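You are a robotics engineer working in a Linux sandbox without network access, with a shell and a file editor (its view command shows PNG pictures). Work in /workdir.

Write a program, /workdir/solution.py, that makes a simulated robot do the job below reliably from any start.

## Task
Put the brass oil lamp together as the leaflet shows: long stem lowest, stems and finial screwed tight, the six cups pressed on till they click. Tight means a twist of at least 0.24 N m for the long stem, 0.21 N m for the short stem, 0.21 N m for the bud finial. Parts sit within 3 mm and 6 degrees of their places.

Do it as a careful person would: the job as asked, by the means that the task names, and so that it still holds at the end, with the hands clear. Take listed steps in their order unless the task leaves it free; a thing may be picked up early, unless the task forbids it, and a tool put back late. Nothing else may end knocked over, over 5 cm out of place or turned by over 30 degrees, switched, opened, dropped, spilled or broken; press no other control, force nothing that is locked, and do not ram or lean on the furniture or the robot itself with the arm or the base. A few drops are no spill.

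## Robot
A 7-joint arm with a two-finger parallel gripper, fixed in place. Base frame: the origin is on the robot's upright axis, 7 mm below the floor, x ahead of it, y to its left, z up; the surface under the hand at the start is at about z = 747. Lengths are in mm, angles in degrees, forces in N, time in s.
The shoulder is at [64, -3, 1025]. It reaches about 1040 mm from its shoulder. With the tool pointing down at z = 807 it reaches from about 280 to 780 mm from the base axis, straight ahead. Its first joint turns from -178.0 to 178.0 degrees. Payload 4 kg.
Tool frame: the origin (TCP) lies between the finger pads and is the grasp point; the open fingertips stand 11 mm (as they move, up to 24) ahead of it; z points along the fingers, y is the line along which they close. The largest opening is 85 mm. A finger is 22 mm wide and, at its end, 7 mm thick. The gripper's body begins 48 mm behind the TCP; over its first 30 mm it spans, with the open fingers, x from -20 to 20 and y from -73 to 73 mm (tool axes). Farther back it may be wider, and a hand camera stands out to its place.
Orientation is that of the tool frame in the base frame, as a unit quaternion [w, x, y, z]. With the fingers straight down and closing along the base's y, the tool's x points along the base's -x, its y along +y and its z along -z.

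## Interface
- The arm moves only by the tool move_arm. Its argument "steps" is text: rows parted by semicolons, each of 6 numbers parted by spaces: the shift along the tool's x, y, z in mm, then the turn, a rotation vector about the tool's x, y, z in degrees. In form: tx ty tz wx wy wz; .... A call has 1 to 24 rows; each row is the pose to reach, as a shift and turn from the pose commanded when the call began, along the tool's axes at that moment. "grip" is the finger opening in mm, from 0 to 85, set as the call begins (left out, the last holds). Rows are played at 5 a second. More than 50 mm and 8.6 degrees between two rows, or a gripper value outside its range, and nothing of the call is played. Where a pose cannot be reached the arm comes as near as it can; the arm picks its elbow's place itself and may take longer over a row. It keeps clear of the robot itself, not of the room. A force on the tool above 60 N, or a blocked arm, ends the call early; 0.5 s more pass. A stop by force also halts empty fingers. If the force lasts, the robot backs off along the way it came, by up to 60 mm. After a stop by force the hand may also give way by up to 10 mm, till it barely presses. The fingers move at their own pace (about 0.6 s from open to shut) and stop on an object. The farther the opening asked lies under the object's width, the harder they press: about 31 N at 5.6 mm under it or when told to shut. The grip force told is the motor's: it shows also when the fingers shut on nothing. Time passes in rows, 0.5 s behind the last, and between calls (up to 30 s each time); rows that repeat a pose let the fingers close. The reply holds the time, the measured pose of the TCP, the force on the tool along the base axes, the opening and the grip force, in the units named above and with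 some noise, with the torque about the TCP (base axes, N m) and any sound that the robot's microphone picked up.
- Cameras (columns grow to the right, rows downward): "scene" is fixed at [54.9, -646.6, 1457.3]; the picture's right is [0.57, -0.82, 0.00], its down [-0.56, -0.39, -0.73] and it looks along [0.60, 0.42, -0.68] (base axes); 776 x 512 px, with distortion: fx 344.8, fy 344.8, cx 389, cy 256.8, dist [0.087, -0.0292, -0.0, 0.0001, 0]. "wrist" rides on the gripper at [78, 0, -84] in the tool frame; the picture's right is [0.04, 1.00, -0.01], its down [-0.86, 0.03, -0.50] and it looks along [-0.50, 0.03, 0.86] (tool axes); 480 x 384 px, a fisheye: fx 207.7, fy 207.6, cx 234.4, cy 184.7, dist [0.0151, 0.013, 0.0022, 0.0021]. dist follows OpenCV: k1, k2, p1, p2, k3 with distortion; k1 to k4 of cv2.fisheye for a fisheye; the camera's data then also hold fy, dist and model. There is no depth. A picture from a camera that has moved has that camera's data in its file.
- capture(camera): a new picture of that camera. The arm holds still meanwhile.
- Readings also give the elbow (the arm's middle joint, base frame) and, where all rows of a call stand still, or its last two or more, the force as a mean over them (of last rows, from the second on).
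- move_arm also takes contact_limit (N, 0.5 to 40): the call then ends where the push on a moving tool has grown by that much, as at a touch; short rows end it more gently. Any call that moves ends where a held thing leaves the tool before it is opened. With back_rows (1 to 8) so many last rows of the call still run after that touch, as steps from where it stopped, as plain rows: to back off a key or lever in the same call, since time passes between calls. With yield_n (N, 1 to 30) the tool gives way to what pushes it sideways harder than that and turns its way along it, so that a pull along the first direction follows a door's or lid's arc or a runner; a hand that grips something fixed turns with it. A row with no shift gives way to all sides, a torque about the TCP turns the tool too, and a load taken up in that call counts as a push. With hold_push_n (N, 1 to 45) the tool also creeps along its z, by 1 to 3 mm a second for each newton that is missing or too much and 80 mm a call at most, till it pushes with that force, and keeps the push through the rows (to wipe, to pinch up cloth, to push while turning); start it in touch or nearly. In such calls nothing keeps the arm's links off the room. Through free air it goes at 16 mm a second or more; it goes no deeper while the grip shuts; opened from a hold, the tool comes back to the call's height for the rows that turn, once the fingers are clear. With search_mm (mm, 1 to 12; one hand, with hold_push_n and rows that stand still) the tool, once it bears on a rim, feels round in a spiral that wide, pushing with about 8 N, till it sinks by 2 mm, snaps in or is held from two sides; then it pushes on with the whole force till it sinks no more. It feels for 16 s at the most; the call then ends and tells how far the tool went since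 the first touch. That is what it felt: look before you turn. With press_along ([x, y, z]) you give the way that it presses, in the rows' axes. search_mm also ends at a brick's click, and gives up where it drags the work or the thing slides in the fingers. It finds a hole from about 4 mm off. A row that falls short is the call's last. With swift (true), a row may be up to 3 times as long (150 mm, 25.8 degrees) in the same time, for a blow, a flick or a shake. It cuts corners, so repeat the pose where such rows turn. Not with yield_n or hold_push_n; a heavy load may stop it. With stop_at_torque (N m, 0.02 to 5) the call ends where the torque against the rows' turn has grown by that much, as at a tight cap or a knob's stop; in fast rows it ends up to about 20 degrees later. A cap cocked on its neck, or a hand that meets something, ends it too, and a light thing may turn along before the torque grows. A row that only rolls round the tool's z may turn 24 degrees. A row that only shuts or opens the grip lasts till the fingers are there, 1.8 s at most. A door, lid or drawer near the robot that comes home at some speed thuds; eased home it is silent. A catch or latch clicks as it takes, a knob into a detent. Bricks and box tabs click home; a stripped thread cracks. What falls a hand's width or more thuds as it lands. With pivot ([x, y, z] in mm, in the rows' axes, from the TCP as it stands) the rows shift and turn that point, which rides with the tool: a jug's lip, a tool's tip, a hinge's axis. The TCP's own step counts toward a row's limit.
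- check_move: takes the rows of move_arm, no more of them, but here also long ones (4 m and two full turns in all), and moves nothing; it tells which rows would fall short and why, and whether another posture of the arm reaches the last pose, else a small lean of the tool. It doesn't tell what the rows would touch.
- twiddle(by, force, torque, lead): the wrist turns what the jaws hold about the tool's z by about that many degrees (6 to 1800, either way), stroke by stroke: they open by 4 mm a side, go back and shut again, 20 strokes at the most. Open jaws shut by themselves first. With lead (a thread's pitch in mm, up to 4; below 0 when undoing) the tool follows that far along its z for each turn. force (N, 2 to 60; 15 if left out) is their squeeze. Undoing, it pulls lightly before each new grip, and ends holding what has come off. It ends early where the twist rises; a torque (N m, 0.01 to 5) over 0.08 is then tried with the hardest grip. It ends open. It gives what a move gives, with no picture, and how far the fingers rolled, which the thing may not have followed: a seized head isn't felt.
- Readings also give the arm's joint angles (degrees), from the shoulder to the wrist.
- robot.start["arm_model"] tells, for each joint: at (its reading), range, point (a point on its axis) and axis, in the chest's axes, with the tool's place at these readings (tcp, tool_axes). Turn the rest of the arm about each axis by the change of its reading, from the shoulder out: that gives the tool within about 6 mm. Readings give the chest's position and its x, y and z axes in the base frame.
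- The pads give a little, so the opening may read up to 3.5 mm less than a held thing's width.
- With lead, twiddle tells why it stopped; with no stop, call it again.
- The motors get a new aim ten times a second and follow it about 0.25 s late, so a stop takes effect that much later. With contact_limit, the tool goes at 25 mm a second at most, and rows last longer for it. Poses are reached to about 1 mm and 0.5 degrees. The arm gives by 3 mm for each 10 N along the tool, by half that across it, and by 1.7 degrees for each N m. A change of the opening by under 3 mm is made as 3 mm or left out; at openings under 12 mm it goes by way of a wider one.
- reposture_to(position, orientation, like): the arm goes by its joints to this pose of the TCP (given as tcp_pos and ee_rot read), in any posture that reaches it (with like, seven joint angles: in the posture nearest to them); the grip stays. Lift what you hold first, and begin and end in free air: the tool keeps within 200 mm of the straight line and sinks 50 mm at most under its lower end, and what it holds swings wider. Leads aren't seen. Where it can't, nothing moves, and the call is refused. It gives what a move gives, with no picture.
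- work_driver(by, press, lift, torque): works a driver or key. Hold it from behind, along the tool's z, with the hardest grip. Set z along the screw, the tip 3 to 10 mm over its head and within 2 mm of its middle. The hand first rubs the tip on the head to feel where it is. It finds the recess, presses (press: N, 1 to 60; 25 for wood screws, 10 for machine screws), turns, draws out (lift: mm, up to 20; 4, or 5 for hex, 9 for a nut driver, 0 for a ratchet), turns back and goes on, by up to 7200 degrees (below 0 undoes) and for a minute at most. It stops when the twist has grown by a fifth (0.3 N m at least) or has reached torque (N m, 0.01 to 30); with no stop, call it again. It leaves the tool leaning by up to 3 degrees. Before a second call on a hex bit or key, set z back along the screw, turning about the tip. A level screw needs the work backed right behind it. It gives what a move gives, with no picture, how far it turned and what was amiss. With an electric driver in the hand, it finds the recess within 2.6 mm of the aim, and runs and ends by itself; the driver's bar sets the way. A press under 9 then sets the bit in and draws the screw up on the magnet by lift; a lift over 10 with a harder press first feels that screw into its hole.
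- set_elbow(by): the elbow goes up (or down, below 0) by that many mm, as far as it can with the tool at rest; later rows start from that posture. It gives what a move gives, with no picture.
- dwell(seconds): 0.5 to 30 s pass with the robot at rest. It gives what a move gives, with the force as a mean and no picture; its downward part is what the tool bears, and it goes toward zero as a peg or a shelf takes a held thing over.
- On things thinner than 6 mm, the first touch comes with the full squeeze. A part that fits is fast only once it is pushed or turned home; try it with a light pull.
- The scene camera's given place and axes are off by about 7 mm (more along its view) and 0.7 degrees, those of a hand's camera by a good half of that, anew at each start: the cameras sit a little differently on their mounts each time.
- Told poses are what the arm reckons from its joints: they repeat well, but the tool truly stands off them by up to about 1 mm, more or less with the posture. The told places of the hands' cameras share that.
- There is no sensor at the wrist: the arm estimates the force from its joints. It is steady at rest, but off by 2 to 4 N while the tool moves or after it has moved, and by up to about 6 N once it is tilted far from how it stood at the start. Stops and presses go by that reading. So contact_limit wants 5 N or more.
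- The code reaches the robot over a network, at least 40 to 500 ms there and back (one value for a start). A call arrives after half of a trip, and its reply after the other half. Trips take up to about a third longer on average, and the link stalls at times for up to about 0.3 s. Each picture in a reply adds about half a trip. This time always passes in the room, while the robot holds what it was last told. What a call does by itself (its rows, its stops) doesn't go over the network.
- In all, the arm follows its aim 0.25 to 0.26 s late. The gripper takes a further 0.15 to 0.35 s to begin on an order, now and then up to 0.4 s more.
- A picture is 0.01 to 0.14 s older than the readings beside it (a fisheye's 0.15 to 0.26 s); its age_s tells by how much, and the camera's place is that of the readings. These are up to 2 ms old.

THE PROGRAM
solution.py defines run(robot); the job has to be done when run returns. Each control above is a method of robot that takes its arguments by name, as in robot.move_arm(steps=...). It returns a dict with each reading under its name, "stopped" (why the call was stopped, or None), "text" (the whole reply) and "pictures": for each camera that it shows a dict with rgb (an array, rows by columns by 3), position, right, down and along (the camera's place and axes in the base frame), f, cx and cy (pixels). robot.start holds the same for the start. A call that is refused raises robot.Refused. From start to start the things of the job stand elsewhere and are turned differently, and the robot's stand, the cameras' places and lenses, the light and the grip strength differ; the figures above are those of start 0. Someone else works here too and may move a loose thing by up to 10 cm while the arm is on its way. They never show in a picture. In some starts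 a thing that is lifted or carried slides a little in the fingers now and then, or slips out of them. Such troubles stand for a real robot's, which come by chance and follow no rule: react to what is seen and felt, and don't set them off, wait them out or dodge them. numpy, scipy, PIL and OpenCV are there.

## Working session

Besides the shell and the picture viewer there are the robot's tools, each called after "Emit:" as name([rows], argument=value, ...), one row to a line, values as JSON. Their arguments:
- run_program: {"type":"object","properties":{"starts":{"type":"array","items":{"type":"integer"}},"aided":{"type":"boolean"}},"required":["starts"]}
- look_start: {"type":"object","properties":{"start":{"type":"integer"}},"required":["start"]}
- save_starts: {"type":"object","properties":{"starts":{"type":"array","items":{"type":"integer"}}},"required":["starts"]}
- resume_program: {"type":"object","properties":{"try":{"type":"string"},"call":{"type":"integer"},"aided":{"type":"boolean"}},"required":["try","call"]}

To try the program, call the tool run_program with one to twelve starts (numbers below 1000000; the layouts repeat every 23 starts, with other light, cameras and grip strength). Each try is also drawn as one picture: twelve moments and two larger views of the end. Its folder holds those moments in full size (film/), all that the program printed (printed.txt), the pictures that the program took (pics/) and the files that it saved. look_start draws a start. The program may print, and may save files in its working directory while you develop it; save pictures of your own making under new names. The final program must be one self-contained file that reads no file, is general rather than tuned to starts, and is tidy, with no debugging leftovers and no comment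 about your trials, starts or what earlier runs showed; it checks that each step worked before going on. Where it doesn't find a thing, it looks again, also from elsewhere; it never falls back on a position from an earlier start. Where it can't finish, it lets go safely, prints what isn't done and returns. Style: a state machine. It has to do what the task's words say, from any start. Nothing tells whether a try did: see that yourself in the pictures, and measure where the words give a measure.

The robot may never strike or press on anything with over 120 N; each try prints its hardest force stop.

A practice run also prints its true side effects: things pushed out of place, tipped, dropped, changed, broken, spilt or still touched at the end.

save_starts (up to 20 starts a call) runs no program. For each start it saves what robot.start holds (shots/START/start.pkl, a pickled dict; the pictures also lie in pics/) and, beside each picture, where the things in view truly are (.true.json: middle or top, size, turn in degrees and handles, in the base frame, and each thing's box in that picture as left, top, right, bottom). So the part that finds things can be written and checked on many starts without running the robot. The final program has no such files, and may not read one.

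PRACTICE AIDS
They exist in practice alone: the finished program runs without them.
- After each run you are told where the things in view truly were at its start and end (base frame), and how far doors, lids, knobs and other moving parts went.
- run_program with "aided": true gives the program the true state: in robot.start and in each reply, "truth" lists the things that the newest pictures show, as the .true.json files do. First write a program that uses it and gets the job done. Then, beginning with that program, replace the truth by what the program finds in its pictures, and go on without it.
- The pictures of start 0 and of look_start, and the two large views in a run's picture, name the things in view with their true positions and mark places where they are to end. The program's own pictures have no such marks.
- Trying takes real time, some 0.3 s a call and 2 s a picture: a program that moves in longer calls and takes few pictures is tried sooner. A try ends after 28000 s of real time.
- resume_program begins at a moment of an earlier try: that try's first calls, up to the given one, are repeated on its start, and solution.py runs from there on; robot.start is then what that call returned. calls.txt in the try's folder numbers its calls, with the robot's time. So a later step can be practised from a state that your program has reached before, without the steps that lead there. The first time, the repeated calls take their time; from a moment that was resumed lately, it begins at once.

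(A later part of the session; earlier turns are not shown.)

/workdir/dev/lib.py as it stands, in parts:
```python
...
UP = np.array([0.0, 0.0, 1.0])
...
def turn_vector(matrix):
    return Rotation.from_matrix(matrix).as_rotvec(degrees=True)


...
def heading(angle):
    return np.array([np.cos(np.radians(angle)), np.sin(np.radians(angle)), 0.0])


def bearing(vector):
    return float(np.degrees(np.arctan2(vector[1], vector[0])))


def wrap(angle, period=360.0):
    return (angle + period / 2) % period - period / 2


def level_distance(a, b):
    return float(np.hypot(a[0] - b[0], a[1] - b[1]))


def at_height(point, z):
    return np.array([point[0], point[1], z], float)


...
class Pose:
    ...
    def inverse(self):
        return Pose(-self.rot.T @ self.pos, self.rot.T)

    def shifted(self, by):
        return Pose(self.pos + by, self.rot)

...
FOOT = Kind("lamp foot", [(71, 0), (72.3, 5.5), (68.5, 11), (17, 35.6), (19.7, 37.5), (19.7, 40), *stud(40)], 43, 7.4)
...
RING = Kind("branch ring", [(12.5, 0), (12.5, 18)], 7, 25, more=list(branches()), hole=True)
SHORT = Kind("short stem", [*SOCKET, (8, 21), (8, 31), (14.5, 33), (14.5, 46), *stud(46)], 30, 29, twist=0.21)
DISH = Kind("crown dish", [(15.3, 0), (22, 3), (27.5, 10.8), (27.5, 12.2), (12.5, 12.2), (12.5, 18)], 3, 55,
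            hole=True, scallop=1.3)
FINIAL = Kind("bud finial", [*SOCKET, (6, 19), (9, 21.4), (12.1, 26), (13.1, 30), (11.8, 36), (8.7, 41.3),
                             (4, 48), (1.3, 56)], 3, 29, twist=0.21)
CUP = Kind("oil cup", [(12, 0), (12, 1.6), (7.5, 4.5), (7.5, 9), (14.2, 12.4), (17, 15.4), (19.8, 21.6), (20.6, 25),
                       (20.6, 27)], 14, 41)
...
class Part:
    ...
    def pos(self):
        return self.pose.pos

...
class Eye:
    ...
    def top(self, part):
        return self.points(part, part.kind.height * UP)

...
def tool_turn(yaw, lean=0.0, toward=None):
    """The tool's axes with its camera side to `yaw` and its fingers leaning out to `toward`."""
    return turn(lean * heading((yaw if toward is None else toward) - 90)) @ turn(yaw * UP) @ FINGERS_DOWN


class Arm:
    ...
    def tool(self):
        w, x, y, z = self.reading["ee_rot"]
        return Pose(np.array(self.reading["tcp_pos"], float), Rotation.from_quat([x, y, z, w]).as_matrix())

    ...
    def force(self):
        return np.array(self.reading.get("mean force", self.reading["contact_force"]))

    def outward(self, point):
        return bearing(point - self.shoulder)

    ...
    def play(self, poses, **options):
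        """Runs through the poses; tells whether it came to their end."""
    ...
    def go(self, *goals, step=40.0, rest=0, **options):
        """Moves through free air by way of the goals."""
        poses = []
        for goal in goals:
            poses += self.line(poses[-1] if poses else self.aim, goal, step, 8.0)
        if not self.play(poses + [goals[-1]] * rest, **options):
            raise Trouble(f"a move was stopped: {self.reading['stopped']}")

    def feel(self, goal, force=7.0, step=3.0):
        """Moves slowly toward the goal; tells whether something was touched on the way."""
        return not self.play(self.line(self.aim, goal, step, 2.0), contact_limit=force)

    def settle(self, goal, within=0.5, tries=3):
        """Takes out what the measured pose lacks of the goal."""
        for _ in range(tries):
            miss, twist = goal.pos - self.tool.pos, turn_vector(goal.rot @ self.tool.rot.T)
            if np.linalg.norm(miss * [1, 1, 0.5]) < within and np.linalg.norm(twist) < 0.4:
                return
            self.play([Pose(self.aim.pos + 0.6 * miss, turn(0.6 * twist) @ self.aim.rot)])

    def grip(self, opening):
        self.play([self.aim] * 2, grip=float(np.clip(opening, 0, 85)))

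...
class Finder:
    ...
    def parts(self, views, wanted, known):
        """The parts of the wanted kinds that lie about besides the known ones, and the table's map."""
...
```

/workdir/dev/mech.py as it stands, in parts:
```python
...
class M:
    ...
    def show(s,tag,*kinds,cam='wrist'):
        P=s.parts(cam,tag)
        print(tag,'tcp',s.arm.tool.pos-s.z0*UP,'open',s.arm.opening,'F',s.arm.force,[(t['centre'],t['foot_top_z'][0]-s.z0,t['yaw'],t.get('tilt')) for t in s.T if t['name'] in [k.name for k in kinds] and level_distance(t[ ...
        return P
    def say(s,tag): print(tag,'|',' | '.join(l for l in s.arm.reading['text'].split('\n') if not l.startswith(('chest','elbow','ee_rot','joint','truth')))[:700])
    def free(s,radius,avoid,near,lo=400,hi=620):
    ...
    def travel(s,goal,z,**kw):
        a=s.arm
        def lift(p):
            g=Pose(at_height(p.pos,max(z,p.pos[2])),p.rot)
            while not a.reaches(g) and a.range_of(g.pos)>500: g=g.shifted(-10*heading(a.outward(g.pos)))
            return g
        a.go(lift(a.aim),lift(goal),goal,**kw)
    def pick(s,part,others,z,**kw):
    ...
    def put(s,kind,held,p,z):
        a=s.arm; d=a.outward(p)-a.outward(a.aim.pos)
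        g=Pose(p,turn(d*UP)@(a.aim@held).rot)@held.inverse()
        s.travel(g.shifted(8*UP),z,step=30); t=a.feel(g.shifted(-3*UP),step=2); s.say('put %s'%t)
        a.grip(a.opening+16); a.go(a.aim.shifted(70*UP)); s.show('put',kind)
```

Emit:
resume_program(try="010_start17", call=72, aided=true)

```text
start 17: the program ran to its end; ended at 289 s after 59 calls; force stops 0; side effects: oil low is still touched; picture: runs/012_start17/film.png
truly, at the start (base frame, mm): lamp foot middle [676.0, 136.0, 782.0], turned -98.0 degrees; drip pan middle [502.0, 263.0, 758.0], turned -132.0 degrees; branch ring middle [825.0, 339.0, 758.0], turned -82.0 degrees; crown dish middle [689.0, 27.0, 758.0], turned -150.0 degrees; long stem middle [748.0, -118.0, 792.0], turned -62.0 degrees; short stem middle [676.0, 550.0, 784.0], turned -74.0 degrees; bud finial middle [573.0, 488.0, 776.0], turned -133.0 degrees; oil cup middle [518.0, 141.0, 762.0], turned -108.0 degrees; oil cup middle [592.0, -13.0, 762.0], turned -77.0 degrees; oil cup middle [462.0, 5.0, 762.0], turned -113.0 degrees; oil cup middle [773.0, 64.0, 762.0], turned -112.0 degrees; oil cup middle [754.0, -13.0, 762.0], turned -103.0 degrees; oil cup middle [653.0, -122.0, 762.0], turned -102.0 degrees
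truly, at the end (base frame, mm): lamp foot middle [523.0, -140.0, 782.0], turned -146.0 degrees; drip pan middle [522.0, -141.0, 796.0], turned -151.0 degrees; branch ring middle [825.0, 339.0, 758.0], turned -82.0 degrees; crown dish middle [689.0, 27.0, 758.0], turned -150.0 degrees; long stem middle [522.0, -140.0, 847.0], turned 112.0 degrees; short stem middle [676.0, 550.0, 784.0], turned -74.0 degrees; bud finial middle [573.0, 488.0, 776.0], turned -133.0 degrees; oil cup middle [518.0, 141.0, 762.0], turned -108.0 degrees; oil cup middle [592.0, -13.0, 762.0], turned -77.0 degrees; oil cup middle [462.0, 5.0, 762.0], turned -113.0 degrees; oil cup middle [773.0, 64.0, 762.0], turned -112.0 degrees; oil cup middle [754.0, -13.0, 762.0], turned -103.0 degrees; oil cup middle [653.0, -122.0, 762.0], turned -102.0 degrees
[0.06, 0.05, 0.04, 0.05, 0.05, 0.04, 0.04, 0.05] [0.04, 0.04, 0.04, 0.04]
grip [ 505.  -147.4  856.1] yaw -121.8 T [-0.49, -0.19, 0.2] fz 0.2 128.0 -134.0 262.0 None []
push [ 504.7 -147.6  855.5] yaw -122.1 T [-0.35, -0.77, -0.11] fz 25.14 128.0 -134.0 262.0 None []
tq 0.3 [ 504.8 -148.   855.2] yaw -122.4 T [-0.03, -0.46, 0.07] fz 1.8 128.0 -134.0 262.0 stopped in row 3: the torque grew by the amount asked; the commanded pose is now the measured one []
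[0.02, 0.0, 0.13, -0.03]
tq 0.3 [ 506.1 -145.9  854.7] yaw -127.3 T [-0.15, -0.04, 0.15] fz 0.9 124.0 -137.0 261.0 stopped in row 6: the torque grew by the amount asked; the commanded pose is now the measured one []
[0.1, -0.01, -0.12, 0.16]
tq 0.3 [ 509.  -142.9  853.8] yaw -132.5 T [-0.64, -0.29, -0.05] fz -1.3 120.0 -141.0 261.0 stopped in row 8: the torque grew by the amount asked; the commanded pose is now the measured one []
[0.08, 0.09, 0.13, 0.05]
tq 0.5 [ 511.1 -142.5  853.5] yaw -136.1 T [0.04, -0.05, 0.11] fz 6.7 117.0 -143.0 260.0 stopped in row 5: the torque grew by the amount asked; the commanded pose is now the measured one []
[0.05, 0.22, 0.19, -0.06]
tq 0.5 [ 512.6 -142.2  852.8] yaw -138.7 T [-0.43, -0.11, 0.09] fz 1.9 115.0 -144.0 259.0 stopped in row 5: the torque grew by the amount asked; the commanded pose is now the measured one []
[-0.08, 0.26, -0.05, 0.17]
tq 0.5 [ 515.5 -140.8  852.6] yaw -140.7 T [0.08, -0.19, 0.07] fz 6.9 113.0 -145.0 258.0 stopped in row 4: the torque grew by the amount asked; the commanded pose is now the measured one []
[-0.05, 0.1, -0.01, 0.14]
tq 0.5 [ 518.8 -140.2  852. ] yaw -142.9 T [0.46, -0.08, 0.17] fz 2.0 111.0 -147.0 258.0 stopped in row 4: the torque grew by the amount asked; the commanded pose is now the measured one []
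[0.09, -0.03, 0.13, 0.13]
end | t: 283.4 | tcp_pos: [518.8, -140.2, 852.0] | contact_force: [-4.1, -0.3, 2.0] | ft_torque: [0.46, -0.08, 0.17] | opening: 30.0 | grasp_force: 96.6 | stopped in row 4: the torque grew by the amount asked; the commanded pose is now the measured one
```

```bash
cd /workdir; cat > dev/e8.py <<'E'
def run(robot):
    m=M(robot); a=m.arm; m.z0=z0=749; sc=m.sc; m.az=12
    def st(tag):
        snd=[l for l in a.reading['text'].split('\n') if 'sound' in l or 'heard' in l]; t0=a.reading['ft_torque'][2]
        D=[robot.dwell(seconds=2) for k in range(3)]
        T=robot.capture(camera='wrist')['truth']; y={t['name']:t['yaw'] for t in T}
        print(tag,a.tool.pos,'yaw %.1f'%bearing(a.tool.rot[:,0]),'T',t0,[d['ft_torque'][2] for d in D],'F',np.array(D[0]['contact_force']),y['long stem'],y['lamp foot'],(y['long stem']-y['lamp foot'])%360,a.reading['stopped'] or '',snd or '')
    def roll(d,**kw):
        a.reading=robot.move_arm(steps='; '.join(f'0 0 0 0 0 {x}' for x in d),**kw)
    roll(-20*np.arange(1,8))
    a.grip(0); st('grip')
    roll(20*np.arange(1,9)); st('160')
    roll([0]*16,hold_push_n=40); st('push')
    for k in range(22):
        roll([1,2,2] if k<14 else [2,4,6,6]); st('')
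E
cat dev/lib.py dev/mech.py dev/e8.py > solution.py
```

```text
(no output)
```

Emit:
resume_program(try="010_start17", call=70, aided=true)

```text
start 17: the program ran to its end; ended at 433 s after 127 calls; force stops 0; side effects: oil low is still touched; picture: runs/013_start17/film.png
truly, at the start (base frame, mm): lamp foot middle [676.0, 136.0, 782.0], turned -98.0 degrees; drip pan middle [502.0, 263.0, 758.0], turned -132.0 degrees; branch ring middle [825.0, 339.0, 758.0], turned -82.0 degrees; crown dish middle [689.0, 27.0, 758.0], turned -150.0 degrees; long stem middle [748.0, -118.0, 792.0], turned -62.0 degrees; short stem middle [676.0, 550.0, 784.0], turned -74.0 degrees; bud finial middle [573.0, 488.0, 776.0], turned -133.0 degrees; oil cup middle [518.0, 141.0, 762.0], turned -108.0 degrees; oil cup middle [592.0, -13.0, 762.0], turned -77.0 degrees; oil cup middle [462.0, 5.0, 762.0], turned -113.0 degrees; oil cup middle [773.0, 64.0, 762.0], turned -112.0 degrees; oil cup middle [754.0, -13.0, 762.0], turned -103.0 degrees; oil cup middle [653.0, -122.0, 762.0], turned -102.0 degrees
truly, at the end (base frame, mm): lamp foot middle [507.0, -145.0, 782.0], turned -171.0 degrees; drip pan middle [507.0, -146.0, 796.0], turned -175.0 degrees; branch ring middle [825.0, 339.0, 758.0], turned -82.0 degrees; crown dish middle [689.0, 27.0, 758.0], turned -150.0 degrees; long stem middle [507.0, -145.0, 847.0], turned 89.0 degrees; short stem middle [676.0, 550.0, 784.0], turned -74.0 degrees; bud finial middle [573.0, 488.0, 776.0], turned -133.0 degrees; oil cup middle [518.0, 141.0, 762.0], turned -108.0 degrees; oil cup middle [592.0, -13.0, 762.0], turned -77.0 degrees; oil cup middle [462.0, 5.0, 762.0], turned -113.0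 degrees; oil cup middle [773.0, 64.0, 762.0], turned -112.0 degrees; oil cup middle [754.0, -13.0, 762.0], turned -103.0 degrees; oil cup middle [653.0, -122.0, 762.0], turned -102.0 degrees
.8] yaw -49.8 T 0.02 [0.02, -0.02, 0.01] F [-0.8  0.  -1.3] -62.0 -128.0 66.0  
160 [ 505.3 -147.4  856.3] yaw 150.0 T 0.05 [0.18, 0.05, 0.1] F [ 3.6  0.  -0.2] 139.0 -129.0 268.0  
push [ 506.7 -148.2  856. ] yaw 150.1 T 0.26 [-0.1, 0.39, 0.39] F [-6.2  5.6 42.1] 138.0 -130.0 268.0  
 [ 506.7 -148.4  855.8] yaw 148.1 T -0.21 [0.27, 0.28, -0.17] F [-7.4  4.5 35.4] 135.0 -130.0 265.0  
 [ 506.7 -148.5  855.5] yaw 146.2 T 0.49 [-0.29, 0.45, -0.28] F [-5.3  8.6 41.9] 133.0 -130.0 263.0  
 [ 506.8 -148.8  854.6] yaw 144.4 T -0.11 [-0.34, 0.58, -0.36] F [-5.1  6.2 38.6] 130.0 -130.0 260.0  
 [ 507.2 -149.   853.6] yaw 142.4 T 0.76 [-0.25, 0.6, 0.75] F [-0.8  6.8 35.8] 128.0 -130.0 258.0  
 [ 507.5 -148.9  852.4] yaw 140.4 T 0.63 [-0.48, 0.72, 0.4] F [-1.5  4.  34. ] 126.0 -130.0 256.0  
 [ 507.7 -149.3  850.9] yaw 138.5 T 0.75 [-0.19, -0.75, 0.34] F [ 0.7  4.2 28.5] 124.0 -131.0 255.0  
 [ 507.9 -149.5  849.6] yaw 136.6 T 0.62 [0.35, -0.51, -0.28] F [-2.5  0.7 22.5] 121.0 -133.0 254.0  
 [ 507.7 -149.5  848.3] yaw 134.2 T 0.81 [-0.72, -0.69, 0.36] F [ 0.2  4.3 26.3] 119.0 -136.0 255.0  
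 [ 509.1 -151.9  846.7] yaw 131.8 T 0.36 [0.41, -0.32, 0.49] F [ 7.9 -1.8 11.3] 117.0 -140.0 257.0  
 [ 509.3 -151.5  845.8] yaw 129.8 T 0.3 [0.09, -0.38, 0.16] F [ 5.6 -1.  16.7] 115.0 -144.0 259.0  
 [ 509.1 -152.   844.6] yaw 128.3 T -0.42 [-0.1, 0.24, -0.29] F [ 1.8 -4.1 13.6] 113.0 -148.0 261.0  
 [ 509.3 -151.3  843.9] yaw 126.1 T 0.0 [0.43, 0.09, -0.21] F [7.3 0.3 8.9] 111.0 -151.0 262.0  
 [ 509.3 -152.   843.3] yaw 124.0 T -0.27 [0.18, 0.19, 0.25] F [ 2.4 -2.3  8.9] 108.0 -153.0 261.0  
 [ 507.9 -152.9  842.5] yaw 121.9 T 0.14 [0.03, -0.26, -0.28] F [ 1.1 -6.   7.9] 106.0 -155.0 261.0  
 [ 505.3 -152.4  841.9] yaw 115.7 T -0.04 [-0.18, -0.04, -0.02] F [-3.3 -4.1 11. ] 101.0 -159.0 260.0  
 [ 504.8 -150.3  841.1] yaw 110.0 T -0.08 [0.14, 0.02, -0.13] F [-2.9 -1.   4.3] 95.0 -165.0 260.0  
 [ 505.2 -150.2  841.1] yaw 104.2 T 0.07 [-0.05, -0.02, -0.21] F [-2.5 -1.7 11.6] 89.0 -171.0 260.0  
 [ 506.3 -147.8  841.3] yaw 103.3 T 0.26 [0.14, -0.32, 0.14] F [1.  6.2 9.2] 89.0 -171.0 260.0  
 [ 506.8 -148.7  840.9] yaw 103.6 T -0.08 [0.29, -0.05, -0.17] F [-0.6  0.5 11.7] 89.0 -171.0 260.0  
 [ 506.7 -147.2  841.1] yaw 103.5 T 0.08 [-0.02, 0.27, 0.08] F [5.5 5.4 3.5] 89.0 -171.0 260.0  
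 [ 506.8 -147.   841. ] yaw 103.6 T 0.05 [0.01, 0.19, 0.1] F [ 3.4 -2.7 15.6] 89.0 -171.0 260.0  
 [ 506.8 -146.7  841. ] yaw 103.6 T -0.08 [0.04, 0.11, 0.02] F [6.7 5.  4.6] 89.0 -171.0 260.0
```

```bash
cd /workdir; cat > dev/e8.py <<'E'
def run(robot):
    m=M(robot); a=m.arm; m.z0=z0=749; sc=m.sc; m.az=12
    def st(tag):
        t0=a.reading['ft_torque'][2]
        D=[robot.dwell(seconds=0.5) for k in range(5)]
        T=robot.capture(camera='wrist')['truth']; y={t['name']:t['yaw'] for t in T}
        print(tag,'%.1f'%bearing(a.tool.rot[:,0]),t0,[d['ft_torque'][2] for d in D],D[0]['contact_force'][2],y['lamp foot'],(y['long stem']-y['lamp foot'])%360)
    def roll(d,**kw):
        a.reading=robot.move_arm(steps='; '.join(f'0 0 0 0 0 {x}' for x in d),**kw)
    roll(-20*np.arange(1,11))
    roll([0,0],grip=27); st('grip'); print(a.reading['grasp_force'],a.opening)
    roll(10*np.arange(1,14)); st('130')
    for k in range(18):
        roll([1,2,3]); st('')
E
cat dev/lib.py dev/mech.py dev/e8.py > solution.py
```

```text
(no output)
```

Emit:
resume_program(try="010_start17", call=70, aided=true)

```text
start 17: the program ran to its end; ended at 342 s after 142 calls; force stops 0; side effects: oil low is still touched; picture: runs/014_start17/film.png
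truly, at the start (base frame, mm): lamp foot middle [676.0, 136.0, 782.0], turned -98.0 degrees; drip pan middle [502.0, 263.0, 758.0], turned -132.0 degrees; branch ring middle [825.0, 339.0, 758.0], turned -82.0 degrees; crown dish middle [689.0, 27.0, 758.0], turned -150.0 degrees; long stem middle [748.0, -118.0, 792.0], turned -62.0 degrees; short stem middle [676.0, 550.0, 784.0], turned -74.0 degrees; bud finial middle [573.0, 488.0, 776.0], turned -133.0 degrees; oil cup middle [518.0, 141.0, 762.0], turned -108.0 degrees; oil cup middle [592.0, -13.0, 762.0], turned -77.0 degrees; oil cup middle [462.0, 5.0, 762.0], turned -113.0 degrees; oil cup middle [773.0, 64.0, 762.0], turned -112.0 degrees; oil cup middle [754.0, -13.0, 762.0], turned -103.0 degrees; oil cup middle [653.0, -122.0, 762.0], turned -102.0 degrees
truly, at the end (base frame, mm): lamp foot middle [506.0, -148.0, 782.0], turned -160.0 degrees; drip pan middle [506.0, -148.0, 796.0], turned -164.0 degrees; branch ring middle [825.0, 339.0, 758.0], turned -82.0 degrees; crown dish middle [689.0, 27.0, 758.0], turned -150.0 degrees; long stem middle [506.0, -148.0, 847.0], turned 113.0 degrees; short stem middle [676.0, 550.0, 784.0], turned -74.0 degrees; bud finial middle [573.0, 488.0, 776.0], turned -133.0 degrees; oil cup middle [518.0, 141.0, 762.0], turned -108.0 degrees; oil cup middle [592.0, -13.0, 762.0], turned -77.0 degrees; oil cup middle [462.0, 5.0, 762.0], turned -113.0 degrees; oil cup middle [773.0, 64.0, 762.0], turned -112.0 degrees; oil cup middle [754.0, -13.0, 762.0], turned -103.0 degrees; oil cup middle [653.0, -122.0, 762.0], turned -102.0 degrees
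grip 10.1 0.13 [0.16, 0.17, 0.16, 0.21, 0.15] 1.0 -128.0 67.0
37.3 30.5
130 -120.4 0.08 [0.07, 0.1, 0.09, 0.11, 0.1] 0.1 -128.0 296.0
 -122.9 0.03 [0.04, 0.05, 0.05, 0.03, 0.03] -0.3 -129.0 294.0
 -125.7 0.04 [0.05, 0.08, 0.08, 0.18, 0.15] -4.7 -129.0 291.0
 -128.9 0.08 [0.11, 0.08, 0.11, 0.12, 0.12] -3.4 -129.0 288.0
 -132.1 0.15 [0.19, 0.15, 0.15, 0.14, 0.15] -1.0 -129.0 285.0
 -134.9 0.1 [0.14, 0.15, 0.1, 0.13, 0.13] -0.9 -129.0 282.0
 -137.9 0.23 [0.21, 0.25, 0.22, 0.21, 0.24] -1.5 -129.0 279.0
 -141.1 0.08 [0.08, 0.08, 0.09, 0.12, 0.12] -4.9 -129.0 276.0
 -143.8 0.11 [0.07, 0.06, 0.09, 0.08, 0.07] -4.3 -129.0 273.0
 -146.8 0.06 [0.15, 0.13, 0.13, 0.22, 0.22] -2.2 -130.0 271.0
 -150.1 -0.04 [-0.06, 0.06, 0.06, 0.05, 0.03] -3.9 -134.0 271.0
 -152.9 0.04 [0.23, 0.1, 0.03, 0.02, 0.01] -1.9 -137.0 271.0
 -156.0 0.0 [0.04, 0.13, 0.11, 0.12, 0.12] -4.5 -140.0 271.0
 -159.0 -0.08 [0.03, -0.01, 0.01, -0.05, -0.03] -3.1 -143.0 271.0
 -162.1 0.02 [0.01, 0.01, 0.02, -0.03, 0.07] -5.6 -146.0 271.0
 -164.9 0.01 [0.06, 0.14, 0.17, 0.12, 0.02] -5.4 -150.0 272.0
 -167.8 0.01 [0.11, 0.05, 0.05, 0.04, 0.06] -1.7 -152.0 271.0
 -171.1 0.05 [0.0, 0.07, 0.09, 0.12, 0.05] -5.6 -156.0 272.0
 -173.9 -0.08 [-0.02, 0.02, 0.06, -0.01, -0.01] -3.8 -160.0 273.0
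```

```bash
cd /workdir; cat > dev/e8.py <<'E'
def run(robot):
    m=M(robot); a=m.arm; m.z0=z0=749; sc=m.sc; m.az=12
    def st(tag):
        T=robot.capture(camera='wrist')['truth']; y={t['name']:t['yaw'] for t in T}
        print(tag,a.reading['t'],a.tool.pos,'%.1f'%bearing(a.tool.rot[:,0]),'j7',a.reading['joint angles'][6],a.reading['ft_torque'][2],a.force,T[0]['centre'],y['lamp foot'],(y['long stem']-y['lamp foot'])%360,a.reading['stopped'],a.reading.get('fingers rolled'),[l for l in a.reading['text'].split('\n') if 'sound' in l or 'heard' in l or 'crack' in l])
    def roll(d,**kw):
        a.reading=robot.move_arm(steps='; '.join(f'0 0 0 0 0 {x}' for x in d),**kw)
    for tq in (0.45,0.7):
        a.reading=robot.twiddle(by=300,lead=1.25,torque=tq); st(f'tw {tq}')
    roll([0,0],grip=0); st('grip')
    roll([0]*8,hold_push_n=45); st('push')
    for k in range(4):
        roll(np.arange(1,6)*2,hold_push_n=45); st('10')
    roll([0,0],grip=45); st('open')
E
cat dev/lib.py dev/mech.py dev/e8.py > solution.py
```

```text
(no output)
```

Emit:
resume_program(try="010_start17", call=70, aided=true)

```text
start 17: the program ran to its end; ended at 263 s after 19 calls; force stops 0; side effects: none; picture: runs/015_start17/film.png
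truly, at the start (base frame, mm): lamp foot middle [676.0, 136.0, 782.0], turned -98.0 degrees; drip pan middle [502.0, 263.0, 758.0], turned -132.0 degrees; branch ring middle [825.0, 339.0, 758.0], turned -82.0 degrees; crown dish middle [689.0, 27.0, 758.0], turned -150.0 degrees; long stem middle [748.0, -118.0, 792.0], turned -62.0 degrees; short stem middle [676.0, 550.0, 784.0], turned -74.0 degrees; bud finial middle [573.0, 488.0, 776.0], turned -133.0 degrees; oil cup middle [518.0, 141.0, 762.0], turned -108.0 degrees; oil cup middle [592.0, -13.0, 762.0], turned -77.0 degrees; oil cup middle [462.0, 5.0, 762.0], turned -113.0 degrees; oil cup middle [773.0, 64.0, 762.0], turned -112.0 degrees; oil cup middle [754.0, -13.0, 762.0], turned -103.0 degrees; oil cup middle [653.0, -122.0, 762.0], turned -102.0 degrees
truly, at the end (base frame, mm): lamp foot middle [506.0, -180.0, 782.0], turned -71.0 degrees; drip pan middle [507.0, -181.0, 796.0], turned -75.0 degrees; branch ring middle [825.0, 339.0, 758.0], turned -82.0 degrees; crown dish middle [689.0, 27.0, 758.0], turned -150.0 degrees; long stem middle [506.0, -180.0, 847.0], turned 150.0 degrees; short stem middle [676.0, 550.0, 784.0], turned -74.0 degrees; bud finial middle [573.0, 488.0, 776.0], turned -133.0 degrees; oil cup middle [518.0, 141.0, 762.0], turned -108.0 degrees; oil cup middle [592.0, -13.0, 762.0], turned -77.0 degrees; oil cup middle [462.0, 5.0, 762.0], turned -113.0 degrees; oil cup middle [773.0, 64.0, 762.0], turned -112.0 degrees; oil cup middle [754.0, -13.0, 762.0], turned -103.0 degrees; oil cup middle [653.0, -122.0, 762.0], turned -102.0 degrees
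tw 0.45 207.4 [ 504.4 -148.   856.2] -129.3 j7 -86.6 0.08 [ 1.2  1.5 -1.1] [505.0, -148.0, 782.0] -141.0 262.0 the twist at the wrist rose to the torque asked for 162.0 []
tw 0.7 246.4 [ 503.9 -189.2  857.7] -68.6 j7 -32.6 -0.05 [ 0.   0.  -0.7] [502.0, -181.0, 782.0] -39.0 226.0 None 300.0 []
grip 248.5 [ 504.3 -189.7  858. ] -68.7 j7 -32.6 0.01 [1.6 0.1 0.4] [502.0, -182.0, 782.0] -39.0 226.0 None None []
push 251.1 [ 506.  -192.9  857.8] -68.7 j7 -32.1 -0.06 [-3.5  0.8 33.9] [504.0, -185.0, 782.0] -40.0 227.0 None None []
10 253.2 [ 506.  -192.4  857.7] -76.7 j7 -38.9 0.89 [-0.8  2.2 44.6] [505.0, -184.0, 782.0] -46.0 225.0 None None []
10 255.2 [ 506.  -191.8  857.6] -86.9 j7 -46.8 1.11 [-2.   2.7 45.4] [506.0, -183.0, 782.0] -53.0 222.0 None None []
10 257.3 [ 506.  -190.2  857.7] -96.8 j7 -54.7 1.06 [-2.5  1.6 46.3] [508.0, -181.0, 782.0] -61.0 221.0 None None []
10 259.4 [ 506.7 -189.1  857.7] -107.2 j7 -62.9 0.89 [-3.3  4.7 51.4] [510.0, -180.0, 782.0] -70.0 221.0 None None []
open 262.5 [ 505.4 -190.1  857.5] -108.0 j7 -63.5 0.04 [ 4.2 -0.  -2.9] [506.0, -180.0, 782.0] -71.0 221.0 None None []
```

```bash
cd /workdir; cat >> dev/mech.py <<'E'
    def get(s,kind,**kw):
        a=s.arm
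        for k in range(2):
            P=s.parts(); foot=P[0]; c=[p for p in P if p.kind is kind and p.pos[2]<s.z0+10]
            if not c:
                s.travel(Pose(at_height(a.shoulder+450*heading(s.az),s.z0+300),tool_turn(s.az,20)),s.z0+320); P=s.parts('wrist'); foot=P[0]; c=[p for p in P if p.kind is kind and p.pos[2]<s.z0+10]
            part=c[0]; s.top=max(s.eye.top(p)[2] for p in P); z=s.top+45+kind.grip_height
            O=[p for p in P if p is not part]
            held,lean=s.pick(part,O,z,**kw)
            if lean==0: return held,P
            s.put(kind,held,s.free(kind.radius*s.sc+35,O,part.pos,520,660),s.z0+150)
    def onto(s,kind,held,top,depth,rot=None):
        a=s.arm; g=Pose(top,(a.aim@held).rot)@held.inverse()
        if rot is not None: g=Pose(top-rot@held.pos,rot)
        s.travel(g.shifted(30*UP),s.top+45+kind.grip_height); s.show('above',kind)
        a.go(g.shifted(4*UP),step=20); a.settle(g.shifted(4*UP)); s.parts('wrist','near')
        t=a.feel(a.aim.shifted(-(depth+8)*UP),step=2); s.show('felt %s'%t,kind)
    def away(s):
        a=s.arm; a.grip(a.opening+14); a.go(a.aim.shifted(50*UP)); s.parts('wrist','away')
    def screw(s,kind):
        a=s.arm
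        a.reading=s.robot.twiddle(by=1800,lead=1.25,torque=0.36); a.aim=a.tool; s.say('tw'); s.show('tw',kind,FOOT)
E
cat > dev/e9.py <<'E'
def run(robot):
    m=M(robot); a=m.arm; m.z0=z0=749; sc=m.sc; m.az=12
    a.go(a.aim.shifted(80*UP))
    for kind,gh in ((RING,6),(SHORT,26),(DISH,2),(FINIAL,3)):
        held,P=m.get(kind,gh=gh); axis=at_height(P[0].pos,m.top)
        m.onto(kind,held,axis,28 if kind.hole else 8,tool_turn(a.outward(axis)))
        if kind.twist: m.screw(kind)
        m.away()
E
cat dev/lib.py dev/mech.py dev/e9.py > solution.py
```

```text
(no output)
```

Emit:
resume_program(try="010_start17", call=72, aided=true)

```text
start 17: the program ran to its end; ended at 518 s after 125 calls; force stops 0; side effects: none; picture: runs/016_start17/film.png
truly, at the start (base frame, mm): lamp foot middle [676.0, 136.0, 782.0], turned -98.0 degrees; drip pan middle [502.0, 263.0, 758.0], turned -132.0 degrees; branch ring middle [825.0, 339.0, 758.0], turned -82.0 degrees; crown dish middle [689.0, 27.0, 758.0], turned -150.0 degrees; long stem middle [748.0, -118.0, 792.0], turned -62.0 degrees; short stem middle [676.0, 550.0, 784.0], turned -74.0 degrees; bud finial middle [573.0, 488.0, 776.0], turned -133.0 degrees; oil cup middle [518.0, 141.0, 762.0], turned -108.0 degrees; oil cup middle [592.0, -13.0, 762.0], turned -77.0 degrees; oil cup middle [462.0, 5.0, 762.0], turned -113.0 degrees; oil cup middle [773.0, 64.0, 762.0], turned -112.0 degrees; oil cup middle [754.0, -13.0, 762.0], turned -103.0 degrees; oil cup middle [653.0, -122.0, 762.0], turned -102.0 degrees
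truly, at the end (base frame, mm): lamp foot middle [506.0, -148.0, 782.0], turned -134.0 degrees; drip pan middle [506.0, -148.0, 796.0], turned -138.0 degrees; branch ring middle [506.0, -148.0, 871.0], turned -124.0 degrees; crown dish middle [506.0, -148.0, 932.0], turned -128.0 degrees; long stem middle [506.0, -148.0, 847.0], turned 128.0 degrees; short stem middle [506.0, -148.0, 915.0], turned 75.0 degrees; bud finial middle [506.0, -148.0, 973.0], turned -39.0 degrees; oil cup middle [518.0, 141.0, 762.0], turned -108.0 degrees; oil cup middle [592.0, -13.0, 762.0], turned -77.0 degrees; oil cup middle [462.0, 5.0, 762.0], turned -113.0 degrees; oil cup middle [773.0, 64.0, 762.0], turned -112.0 degrees; oil cup middle [754.0, -13.0, 762.0], turned -103.0 degrees; oil cup middle [653.0, -122.0, 762.0], turned -102.0 degrees
6 382.8 117.5] open 41.6 F [ 1.8  1.  -0.3] [([583.0, 387.0, 784.0], 0.0, -75.0, 0)]
grasp short stem lean 0 clear 15.0 yaw 0
over tcp [583.4 386.8 103.4] open 44.3 F [-0.8  0.4 -0.1] [([583.0, 387.0, 784.0], 0.0, -75.0, 0)]
gripped tcp [582.8 387.3  48.7] open 25.9 F [ 0.5  1.1 -1.6] [([583.0, 387.0, 784.0], 0.0, -75.0, 0)]
lifted tcp [583.3 387.3  78.5] open 25.9 F [-0.4  0.3 -0.8] [([583.0, 387.0, 814.0], 30.0, -75.0, 0)]
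above tcp [ 506.  -148.   209.4] open 25.7 F [ 0.7 -0.8 -2.3] [([505.0, -148.0, 945.0], 161.0, -126.0, 0)]
felt True tcp [ 505.7 -147.9  183.3] open 25.7 F [-1.5 -1.5 -1.1] [([506.0, -148.0, 919.0], 135.0, -126.0, 0)]
tw | t: 372.9 | tcp_pos: [505.8, -148.0, 930.7] | contact_force: [0.9, -0.9, -0.4] | mean force: [0.84, -0.88, -0.44] | ft_torque: [0.19, 0.18, -0.05] | opening: 38.3 | grasp_force: 0.3 | fingers rolled: 930.0 | strokes: 6
tw tcp [ 505.8 -148.   181.7] open 38.3 F [ 0.8 -0.9 -0.4] [([506.0, -148.0, 782.0], 1.0, -134.0, 0), ([506.0, -148.0, 916.0], 132.0, 25.0, 0)]
grasp crown dish lean 0 clear 15.0 yaw 0
over tcp [688.9  28.2  53. ] open 68.3 F [ 0.5  0.3 -0.4] [([689.0, 27.0, 758.0], 1.0, -150.0, 0)]
gripped tcp [688.7  27.5  24.2] open 52.9 F [0.7 0.7 0.1] [([689.0, 28.0, 758.0], 0.0, -151.0, 0)]
lifted tcp [688.7  27.4  54.5] open 52.9 F [ 0.2  0.6 -0.6] [([689.0, 28.0, 788.0], 31.0, -151.0, 0)]
above tcp [ 505.9 -148.   255. ] open 52.1 F [ 0.8  1.1 -0.9] [([506.0, -148.0, 989.0], 231.0, -178.0, 1)]
felt True tcp [ 505.7 -147.7  198.6] open 52.1 F [-0.5  1.4  0.4] [([506.0, -148.0, 933.0], 175.0, -178.0, 1)]
grasp bud finial lean 0 clear 15.0 yaw 0
over tcp [571.  488.8  93.5] open 43.2 F [ 0.2  1.4 -0.9] [([573.0, 488.0, 776.0], 0.0, -133.0, 0)]
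gripped tcp [573.4 488.1  27.2] open 27.3 F [1.2 0.7 0.7] [([573.0, 488.0, 776.0], 0.0, -133.0, 0)]
lifted tcp [573.7 488.4  57.8] open 27.3 F [ 0.6  0.1 -1.1] [([573.0, 488.0, 806.0], 31.0, -133.0, 0)]
above tcp [ 506.4 -149.1  259. ] open 26.7 F [ 1.5  1.4 -1.6] [([506.0, -148.0, 1008.0], 232.0, 171.0, 0)]
felt True tcp [ 506.5 -148.1  227.2] open 26.7 F [ 2.5  0.2 -0.1] [([506.0, -148.0, 976.0], 200.0, 171.0, 0)]
tw | t: 505.2 | tcp_pos: [505.2, -147.4, 974.3] | contact_force: [0.9, 0.4, -2.2] | mean force: [0.63, 1.02, -2.09] | ft_torque: [-0.06, 0.12, 0.12] | opening: 40.8 | grasp_force: 0.0 | fingers rolled: 930.0 | strokes: 6
tw tcp [ 505.2 -147.4  225.3] open 40.8 F [ 0.6  1.  -2.1] [([506.0, -148.0, 782.0], 1.0, -134.0, 0), ([506.0, -148.0, 973.0], 197.0, -39.0, 0)]
```

```bash
cd /workdir; cut -c1-330 runs/016_start17/printed.txt
```

```text
grasp branch ring lean 25 clear 15.0 yaw 0
over tcp [819.8 336.4  60.4] open 39.2 F [-0.8  0.3  0.6] [([825.0, 339.0, 758.0], 1.0, -82.0, 0)]
gripped tcp [818.7 335.6  34.1] open 23.5 F [0.8 0.6 0.6] [([825.0, 339.0, 758.0], 0.0, -82.0, 0)]
lifted tcp [818.7 336.   63.9] open 23.5 F [ 0.5  1.  -1.7] [([825.0, 339.0, 788.0], 30.0, -82.0, 0)]
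free (186.96266801424446, array([651.4, 269.7, 749. ]), np.float64(57.187850622048515))
put True | t: 231.7 | tcp_pos: [646.1, 265.9, 783.4] | contact_force: [1.0, 1.5, -0.3] | ft_torque: [0.03, 0.08, 0.11] | opening: 23.5 | grasp_force: 96.5 | stopped in row 6: the force on the tool changed by as much as was asked; the commanded pose now lies on the row's line, as far along as the tool got
put tcp [645.4 265.8 104. ] open 39.7 F [ 1.   0.9 -0.7] [([652.0, 269.0, 758.0], 1.0, -82.0, 0)]
grasp branch ring lean 0 clear 15.0 yaw 0
over tcp [651.8 268.6  55.4] open 39.7 F [ 1.4 -0.5 -1.4] [([652.0, 269.0, 758.0], 1.0, -82.0, 0)]
gripped tcp [651.8 268.4  31.2] open 23.5 F [-0.1  0.1 -0.4] [([652.0, 269.0, 758.0], 0.0, -82.0, 0)]
lifted tcp [652.6 268.9  60.2] open 23.5 F [-0.1 -0.1 -1.4] [([653.0, 269.0, 787.0], 30.0, -82.0, 0)]
above tcp [ 504.1 -148.4  199.6] open 23.5 F [ 0.3  0.3 -1. ] [([505.0, -148.0, 927.0], 169.0, -124.0, 0)]
felt True tcp [ 505.6 -148.2  144.5] open 23.5 F [ 0.1 -0.5 -0.9] [([506.0, -148.0, 871.0], 114.0, -124.0, 0)]
grasp short stem lean 25 clear 15.0 yaw 0
over tcp [671.6 545.6 106.6] open 43.5 F [1.4 2.1 1.5] [([676.0, 550.0, 784.0], 0.0, -74.0, 0)]
gripped tcp [670.7 545.4  51.1] open 26.5 F [ 2.1  0.5 -1. ] [([676.0, 551.0, 784.0], 0.0, -73.0, 0)]
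lifted tcp [670.6 545.4  81.2] open 26.5 F [ 1.1  0.2 -1.3] [([676.0, 551.0, 815.0], 31.0, -73.0, 0)]
free (188.18921079838978, array([582.4, 386.7, 749. ]), np.float64(39.31228765162261))
put False | t: 282.6 | tcp_pos: [577.5, 382.5, 800.1] | contact_force: [-0.5, 0.3, 4.2] | ft_torque: [-0.12, 0.1, 0.28] | opening: 25.9 | grasp_force: 96.6
put tcp [576.6 382.8 117.5] open 41.6 F [ 1.8  1.  -0.3] [([583.0, 387.0, 784.0], 0.0, -75.0, 0)]
grasp short stem lean 0 clear 15.0 yaw 0
over tcp [583.4 386.8 103.4] open 44.3 F [-0.8  0.4 -0.1] [([583.0, 387.0, 784.0], 0.0, -75.0, 0)]
gripped tcp [582.8 387.3  48.7] open 25.9 F [ 0.5  1.1 -1.6] [([583.0, 387.0, 784.0], 0.0, -75.0, 0)]
lifted tcp [583.3 387.3  78.5] open 25.9 F [-0.4  0.3 -0.8] [([583.0, 387.0, 814.0], 30.0, -75.0, 0)]
above tcp [ 506.  -148.   209.4] open 25.7 F [ 0.7 -0.8 -2.3] [([505.0, -148.0, 945.0], 161.0, -126.0, 0)]
felt True tcp [ 505.7 -147.9  183.3] open 25.7 F [-1.5 -1.5 -1.1] [([506.0, -148.0, 919.0], 135.0, -126.0, 0)]
tw | t: 372.9 | tcp_pos: [505.8, -148.0, 930.7] | contact_force: [0.9, -0.9, -0.4] | mean force: [0.84, -0.88, -0.44] | ft_torque: [0.19, 0.18, -0.05] | opening: 38.3 | grasp_force: 0.3 | fingers rolled: 930.0 | strokes: 6
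tw tcp [ 505.8 -148.   181.7] open 38.3 F [ 0.8 -0.9 -0.4] [([506.0, -148.0, 782.0], 1.0, -134.0, 0), ([506.0, -148.0, 916.0], 132.0, 25.0, 0)]
grasp crown dish lean 0 clear 15.0 yaw 0
over tcp [688.9  28.2  53. ] open 68.3 F [ 0.5  0.3 -0.4] [([689.0, 27.0, 758.0], 1.0, -150.0, 0)]
gripped tcp [688.7  27.5  24.2] open 52.9 F [0.7 0.7 0.1] [([689.0, 28.0, 758.0], 0.0, -151.0, 0)]
lifted tcp [688.7  27.4  54.5] open 52.9 F [ 0.2  0.6 -0.6] [([689.0, 28.0, 788.0], 31.0, -151.0, 0)]
above tcp [ 505.9 -148.   255. ] open 52.1 F [ 0.8  1.1 -0.9] [([506.0, -148.0, 989.0], 231.0, -178.0, 1)]
felt True tcp [ 505.7 -147.7  198.6] open 52.1 F [-0.5  1.4  0.4] [([506.0, -148.0, 933.0], 175.0, -178.0, 1)]
grasp bud finial lean 0 clear 15.0 yaw 0
over tcp [571.  488.8  93.5] open 43.2 F [ 0.2  1.4 -0.9] [([573.0, 488.0, 776.0], 0.0, -133.0, 0)]
gripped tcp [573.4 488.1  27.2] open 27.3 F [1.2 0.7 0.7] [([573.0, 488.0, 776.0], 0.0, -133.0, 0)]
lifted tcp [573.7 488.4  57.8] open 27.3 F [ 0.6  0.1 -1.1] [([573.0, 488.0, 806.0], 31.0, -133.0, 0)]
above tcp [ 506.4 -149.1  259. ] open 26.7 F [ 1.5  1.4 -1.6] [([506.0, -148.0, 1008.0], 232.0, 171.0, 0)]
felt True tcp [ 506.5 -148.1  227.2] open 26.7 F [ 2.5  0.2 -0.1] [([506.0, -148.0, 976.0], 200.0, 171.0, 0)]
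tw | t: 505.2 | tcp_pos: [505.2, -147.4, 974.3] | contact_force: [0.9, 0.4, -2.2] | mean force: [0.63, 1.02, -2.09] | ft_torque: [-0.06, 0.12, 0.12] | opening: 40.8 | grasp_force: 0.0 | fingers rolled: 930.0 | strokes: 6
tw tcp [ 505.2 -147.4  225.3] open 40.8 F [ 0.6  1.  -2.1] [([506.0, -148.0, 782.0], 1.0, -134.0, 0), ([506.0, -148.0, 973.0], 197.0, -39.0, 0)]
```

```bash
cd /workdir; tail -6 runs/016_start17/calls.txt; cat > dev/e10.py <<'E'
def run(robot):
    m=M(robot); a=m.arm; m.z0=z0=749; sc=m.sc; m.az=12
    def st(tag):
        T=robot.capture(camera='wrist')['truth']; y={t['name']:t['yaw'] for t in T}
        print(tag,a.reading['t'],a.tool.pos,'j7',a.reading['joint angles'][6],a.reading['ft_torque'][2],a.force,T[0]['centre'],T[0]['tilt'],y['lamp foot'],np.diff([y.get(k,0) for k in('lamp foot','long stem','short stem','bud finial')])%360,a.reading['stopped'],a.reading.get('fingers rolled'),[l for l in a.reading['text'].split('\n') if 'sound' in l or 'heard' in l or 'crack' in l])
    def roll(d,**kw):
        a.reading=robot.move_arm(steps='; '.join(f'0 0 0 0 0 {x}' for x in d),**kw)
    for k in range(3):
        a.reading=robot.twiddle(by=800,lead=1.25,torque=0.36); st('tw')
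        if a.reading['stopped']: break
    roll([0,0],grip=0); st('grip')
    roll([0]*8+list(np.arange(1,9)*2),hold_push_n=25); st('proof')
    roll([0,0],grip=45); st('open'); m.say('')
    a.aim=a.tool; a.go(a.aim.shifted(60*UP)); print('aim err',a.tool.pos-a.aim.pos, turn_vector(a.tool.rot@a.aim.rot.T)); a.aim=a.tool
    for n in range(2):
        held,P=m.get(CUP,gh=12); ring=[p for p in P if p.kind is RING][0]; out=a.outward(ring.pos); y0=bearing(ring.pose.rot[:,0])
        ang=out+wrap(y0-out,60)+(0,120)[n]; peg=ring.pos+sc*(66*heading(ang)+12.5*UP); print('peg',peg,ang-out)
        m.onto(CUP,held,peg,8,tool_turn(ang-22))
        for k in range(14):
            a.play([a.aim.shifted(-1.0*UP)]); T=robot.capture(camera='wrist')['truth']
            c=min([t for t in T if t['name']=='oil cup'],key=lambda t:level_distance(t['centre'],peg))
            print(k,a.tool.pos,a.force,c['centre'],c['tilt'],T[0]['centre'],T[0]['tilt'],[l for l in a.reading['text'].split('\n') if 'sound' in l or 'heard' in l or 'click' in l],[k for k in a.reading if 'sou' in k or 'hear' in k])
            if 'click' in a.reading['text']: break
        a.go(a.aim.shifted(a.force[2]*.3*UP)); m.away()
E
cat dev/lib.py dev/mech.py dev/e10.py > solution.py
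```

```text
192 505.2 s twiddle
193 505.4 s capture
194 507.1 s move_arm
195 512.7 s move_arm
196 517.7 s move_arm
197 517.9 s capture
```

Emit:
resume_program(try="016_start17", call=193, aided=true)

```text
start 17: the program ran to its end; ended at 790 s after 119 calls; force stops 0; side effects: none; picture: runs/017_start17/film.png
truly, at the start (base frame, mm): lamp foot middle [676.0, 136.0, 782.0], turned -98.0 degrees; drip pan middle [502.0, 263.0, 758.0], turned -132.0 degrees; branch ring middle [825.0, 339.0, 758.0], turned -82.0 degrees; crown dish middle [689.0, 27.0, 758.0], turned -150.0 degrees; long stem middle [748.0, -118.0, 792.0], turned -62.0 degrees; short stem middle [676.0, 550.0, 784.0], turned -74.0 degrees; bud finial middle [573.0, 488.0, 776.0], turned -133.0 degrees; oil cup middle [518.0, 141.0, 762.0], turned -108.0 degrees; oil cup middle [592.0, -13.0, 762.0], turned -77.0 degrees; oil cup middle [462.0, 5.0, 762.0], turned -113.0 degrees; oil cup middle [773.0, 64.0, 762.0], turned -112.0 degrees; oil cup middle [754.0, -13.0, 762.0], turned -103.0 degrees; oil cup middle [653.0, -122.0, 762.0], turned -102.0 degrees
truly, at the end (base frame, mm): lamp foot middle [506.0, -148.0, 782.0], turned -134.0 degrees; drip pan middle [506.0, -148.0, 796.0], turned -139.0 degrees; branch ring middle [651.0, 270.0, 758.0], turned -80.0 degrees; long stem middle [506.0, -148.0, 847.0], turned 120.0 degrees; short stem middle [506.0, -148.0, 915.0], turned 60.0 degrees; bud finial middle [506.0, -148.0, 967.0], turned -162.0 degrees; oil cup middle [593.0, 292.0, 769.0], turned 4.0 degrees; oil cup middle [592.0, -13.0, 762.0], turned -77.0 degrees; oil cup middle [462.0, 5.0, 762.0], turned -113.0 degrees; oil cup middle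 [773.0, 64.0, 762.0], turned -112.0 degrees; oil cup middle [653.0, -122.0, 762.0], turned -102.0 degrees; leaflet middle [996.0, 132.0, 874.0], turned -101.0 degrees
.0, -148.0, 782.0] 0 [] []
8 [700.  308.9 790.8] [-1.8  0.  11.4] [699.0, 309.0, 769.0] 0 [506.0, -148.0, 782.0] 0 [] []
9 [700.1 308.9 790.8] [-2.3 -0.3 12.5] [699.0, 309.0, 769.0] 0 [506.0, -148.0, 782.0] 0 [] []
10 [700.1 308.9 790.8] [-2.9 -0.4 13.8] [700.0, 309.0, 769.0] 0 [506.0, -148.0, 782.0] 0 [] []
11 [700.1 309.  790.8] [-3.5 -0.7 15.1] [700.0, 309.0, 769.0] 0 [506.0, -148.0, 782.0] 0 [] []
12 [700.2 309.  790.8] [-4.1 -1.  16.4] [700.0, 309.0, 769.0] 0 [506.0, -148.0, 782.0] 0 [] []
13 [700.2 309.  790.8] [-4.5 -1.2 17.6] [700.0, 309.0, 769.0] 0 [506.0, -148.0, 782.0] 0 [] []
grasp oil cup lean 0 clear 15.0 yaw 0
over tcp [700.1 309.   68.4] open 55.6 F [0.5 0.  1.2] [([700.0, 309.0, 769.0], 7.0, -108.0, 0)]
gripped tcp [700.1 309.3  41.3] open 37.3 F [ 1.5 -0.7  0.8] [([700.0, 309.0, 769.0], 7.0, -108.0, 0)]
lifted tcp [700.2 309.   71.2] open 37.3 F [ 0.4  1.  -0.5] [([700.0, 309.0, 799.0], 38.0, -108.0, 0)]
peg [592.4 291.3 761.8] 135.45826098451553
above tcp [591.5 290.8  76.2] open 37.3 F [ 0.7 -0.5 -0.1] [([592.0, 291.0, 804.0], 42.0, 4.0, 0)]
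felt True tcp [592.2 291.   41.5] open 37.3 F [-1.2  0.9 -0.1] [([593.0, 291.0, 769.0], 7.0, 4.0, 0)]
0 [592.2 291.  790.4] [-1.3  0.7  1.6] [593.0, 291.0, 769.0] 0 [506.0, -148.0, 782.0] 0 [] []
1 [592.2 291.  790.4] [-1.7  0.4  3.6] [593.0, 291.0, 769.0] 0 [506.0, -148.0, 782.0] 0 [] []
2 [592.3 291.  790.4] [-2.1  0.   5.2] [593.0, 291.0, 769.0] 0 [506.0, -148.0, 782.0] 0 [] []
3 [592.3 291.  790.4] [-2.7 -0.3  6.7] [593.0, 291.0, 769.0] 0 [506.0, -148.0, 782.0] 0 [] []
4 [592.4 291.  790.4] [-3.3 -0.6  8.2] [593.0, 291.0, 769.0] 0 [506.0, -148.0, 782.0] 0 [] []
5 [592.4 291.1 790.4] [-3.9 -0.8  9.8] [593.0, 291.0, 769.0] 0 [506.0, -148.0, 782.0] 0 [] []
6 [592.4 291.1 790.4] [-4.3 -1.1 11.3] [593.0, 291.0, 769.0] 0 [506.0, -148.0, 782.0] 0 [] []
7 [592.5 291.1 790.3] [-4.9 -1.5 12.7] [593.0, 291.0, 769.0] 0 [506.0, -148.0, 782.0] 0 [] []
8 [592.5 291.1 790.3] [-5.5 -1.9 14.2] [593.0, 291.0, 769.0] 0 [506.0, -148.0, 782.0] 0 [] []
9 [592.5 291.2 790.3] [-6.1 -2.1 15.8] [593.0, 291.0, 769.0] 0 [506.0, -148.0, 782.0] 0 [] []
10 [592.6 291.2 790.3] [-6.7 -2.4 17.3] [593.0, 291.0, 769.0] 0 [506.0, -148.0, 782.0] 0 [] []
11 [592.6 291.2 790.3] [-7.2 -2.8 18.8] [593.0, 291.0, 769.0] 0 [506.0, -148.0, 782.0] 0 [] []
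12 [592.6 291.2 790.3] [-6.3 -2.2 19.7] [593.0, 291.0, 769.0] 0 [506.0, -148.0, 782.0] 0 [] []
13 [592.6 291.2 790.3] [-6.7 -2.4 21.1] [593.0, 291.0, 769.0] 0 [506.0, -148.0, 782.0] 0 [] []
```

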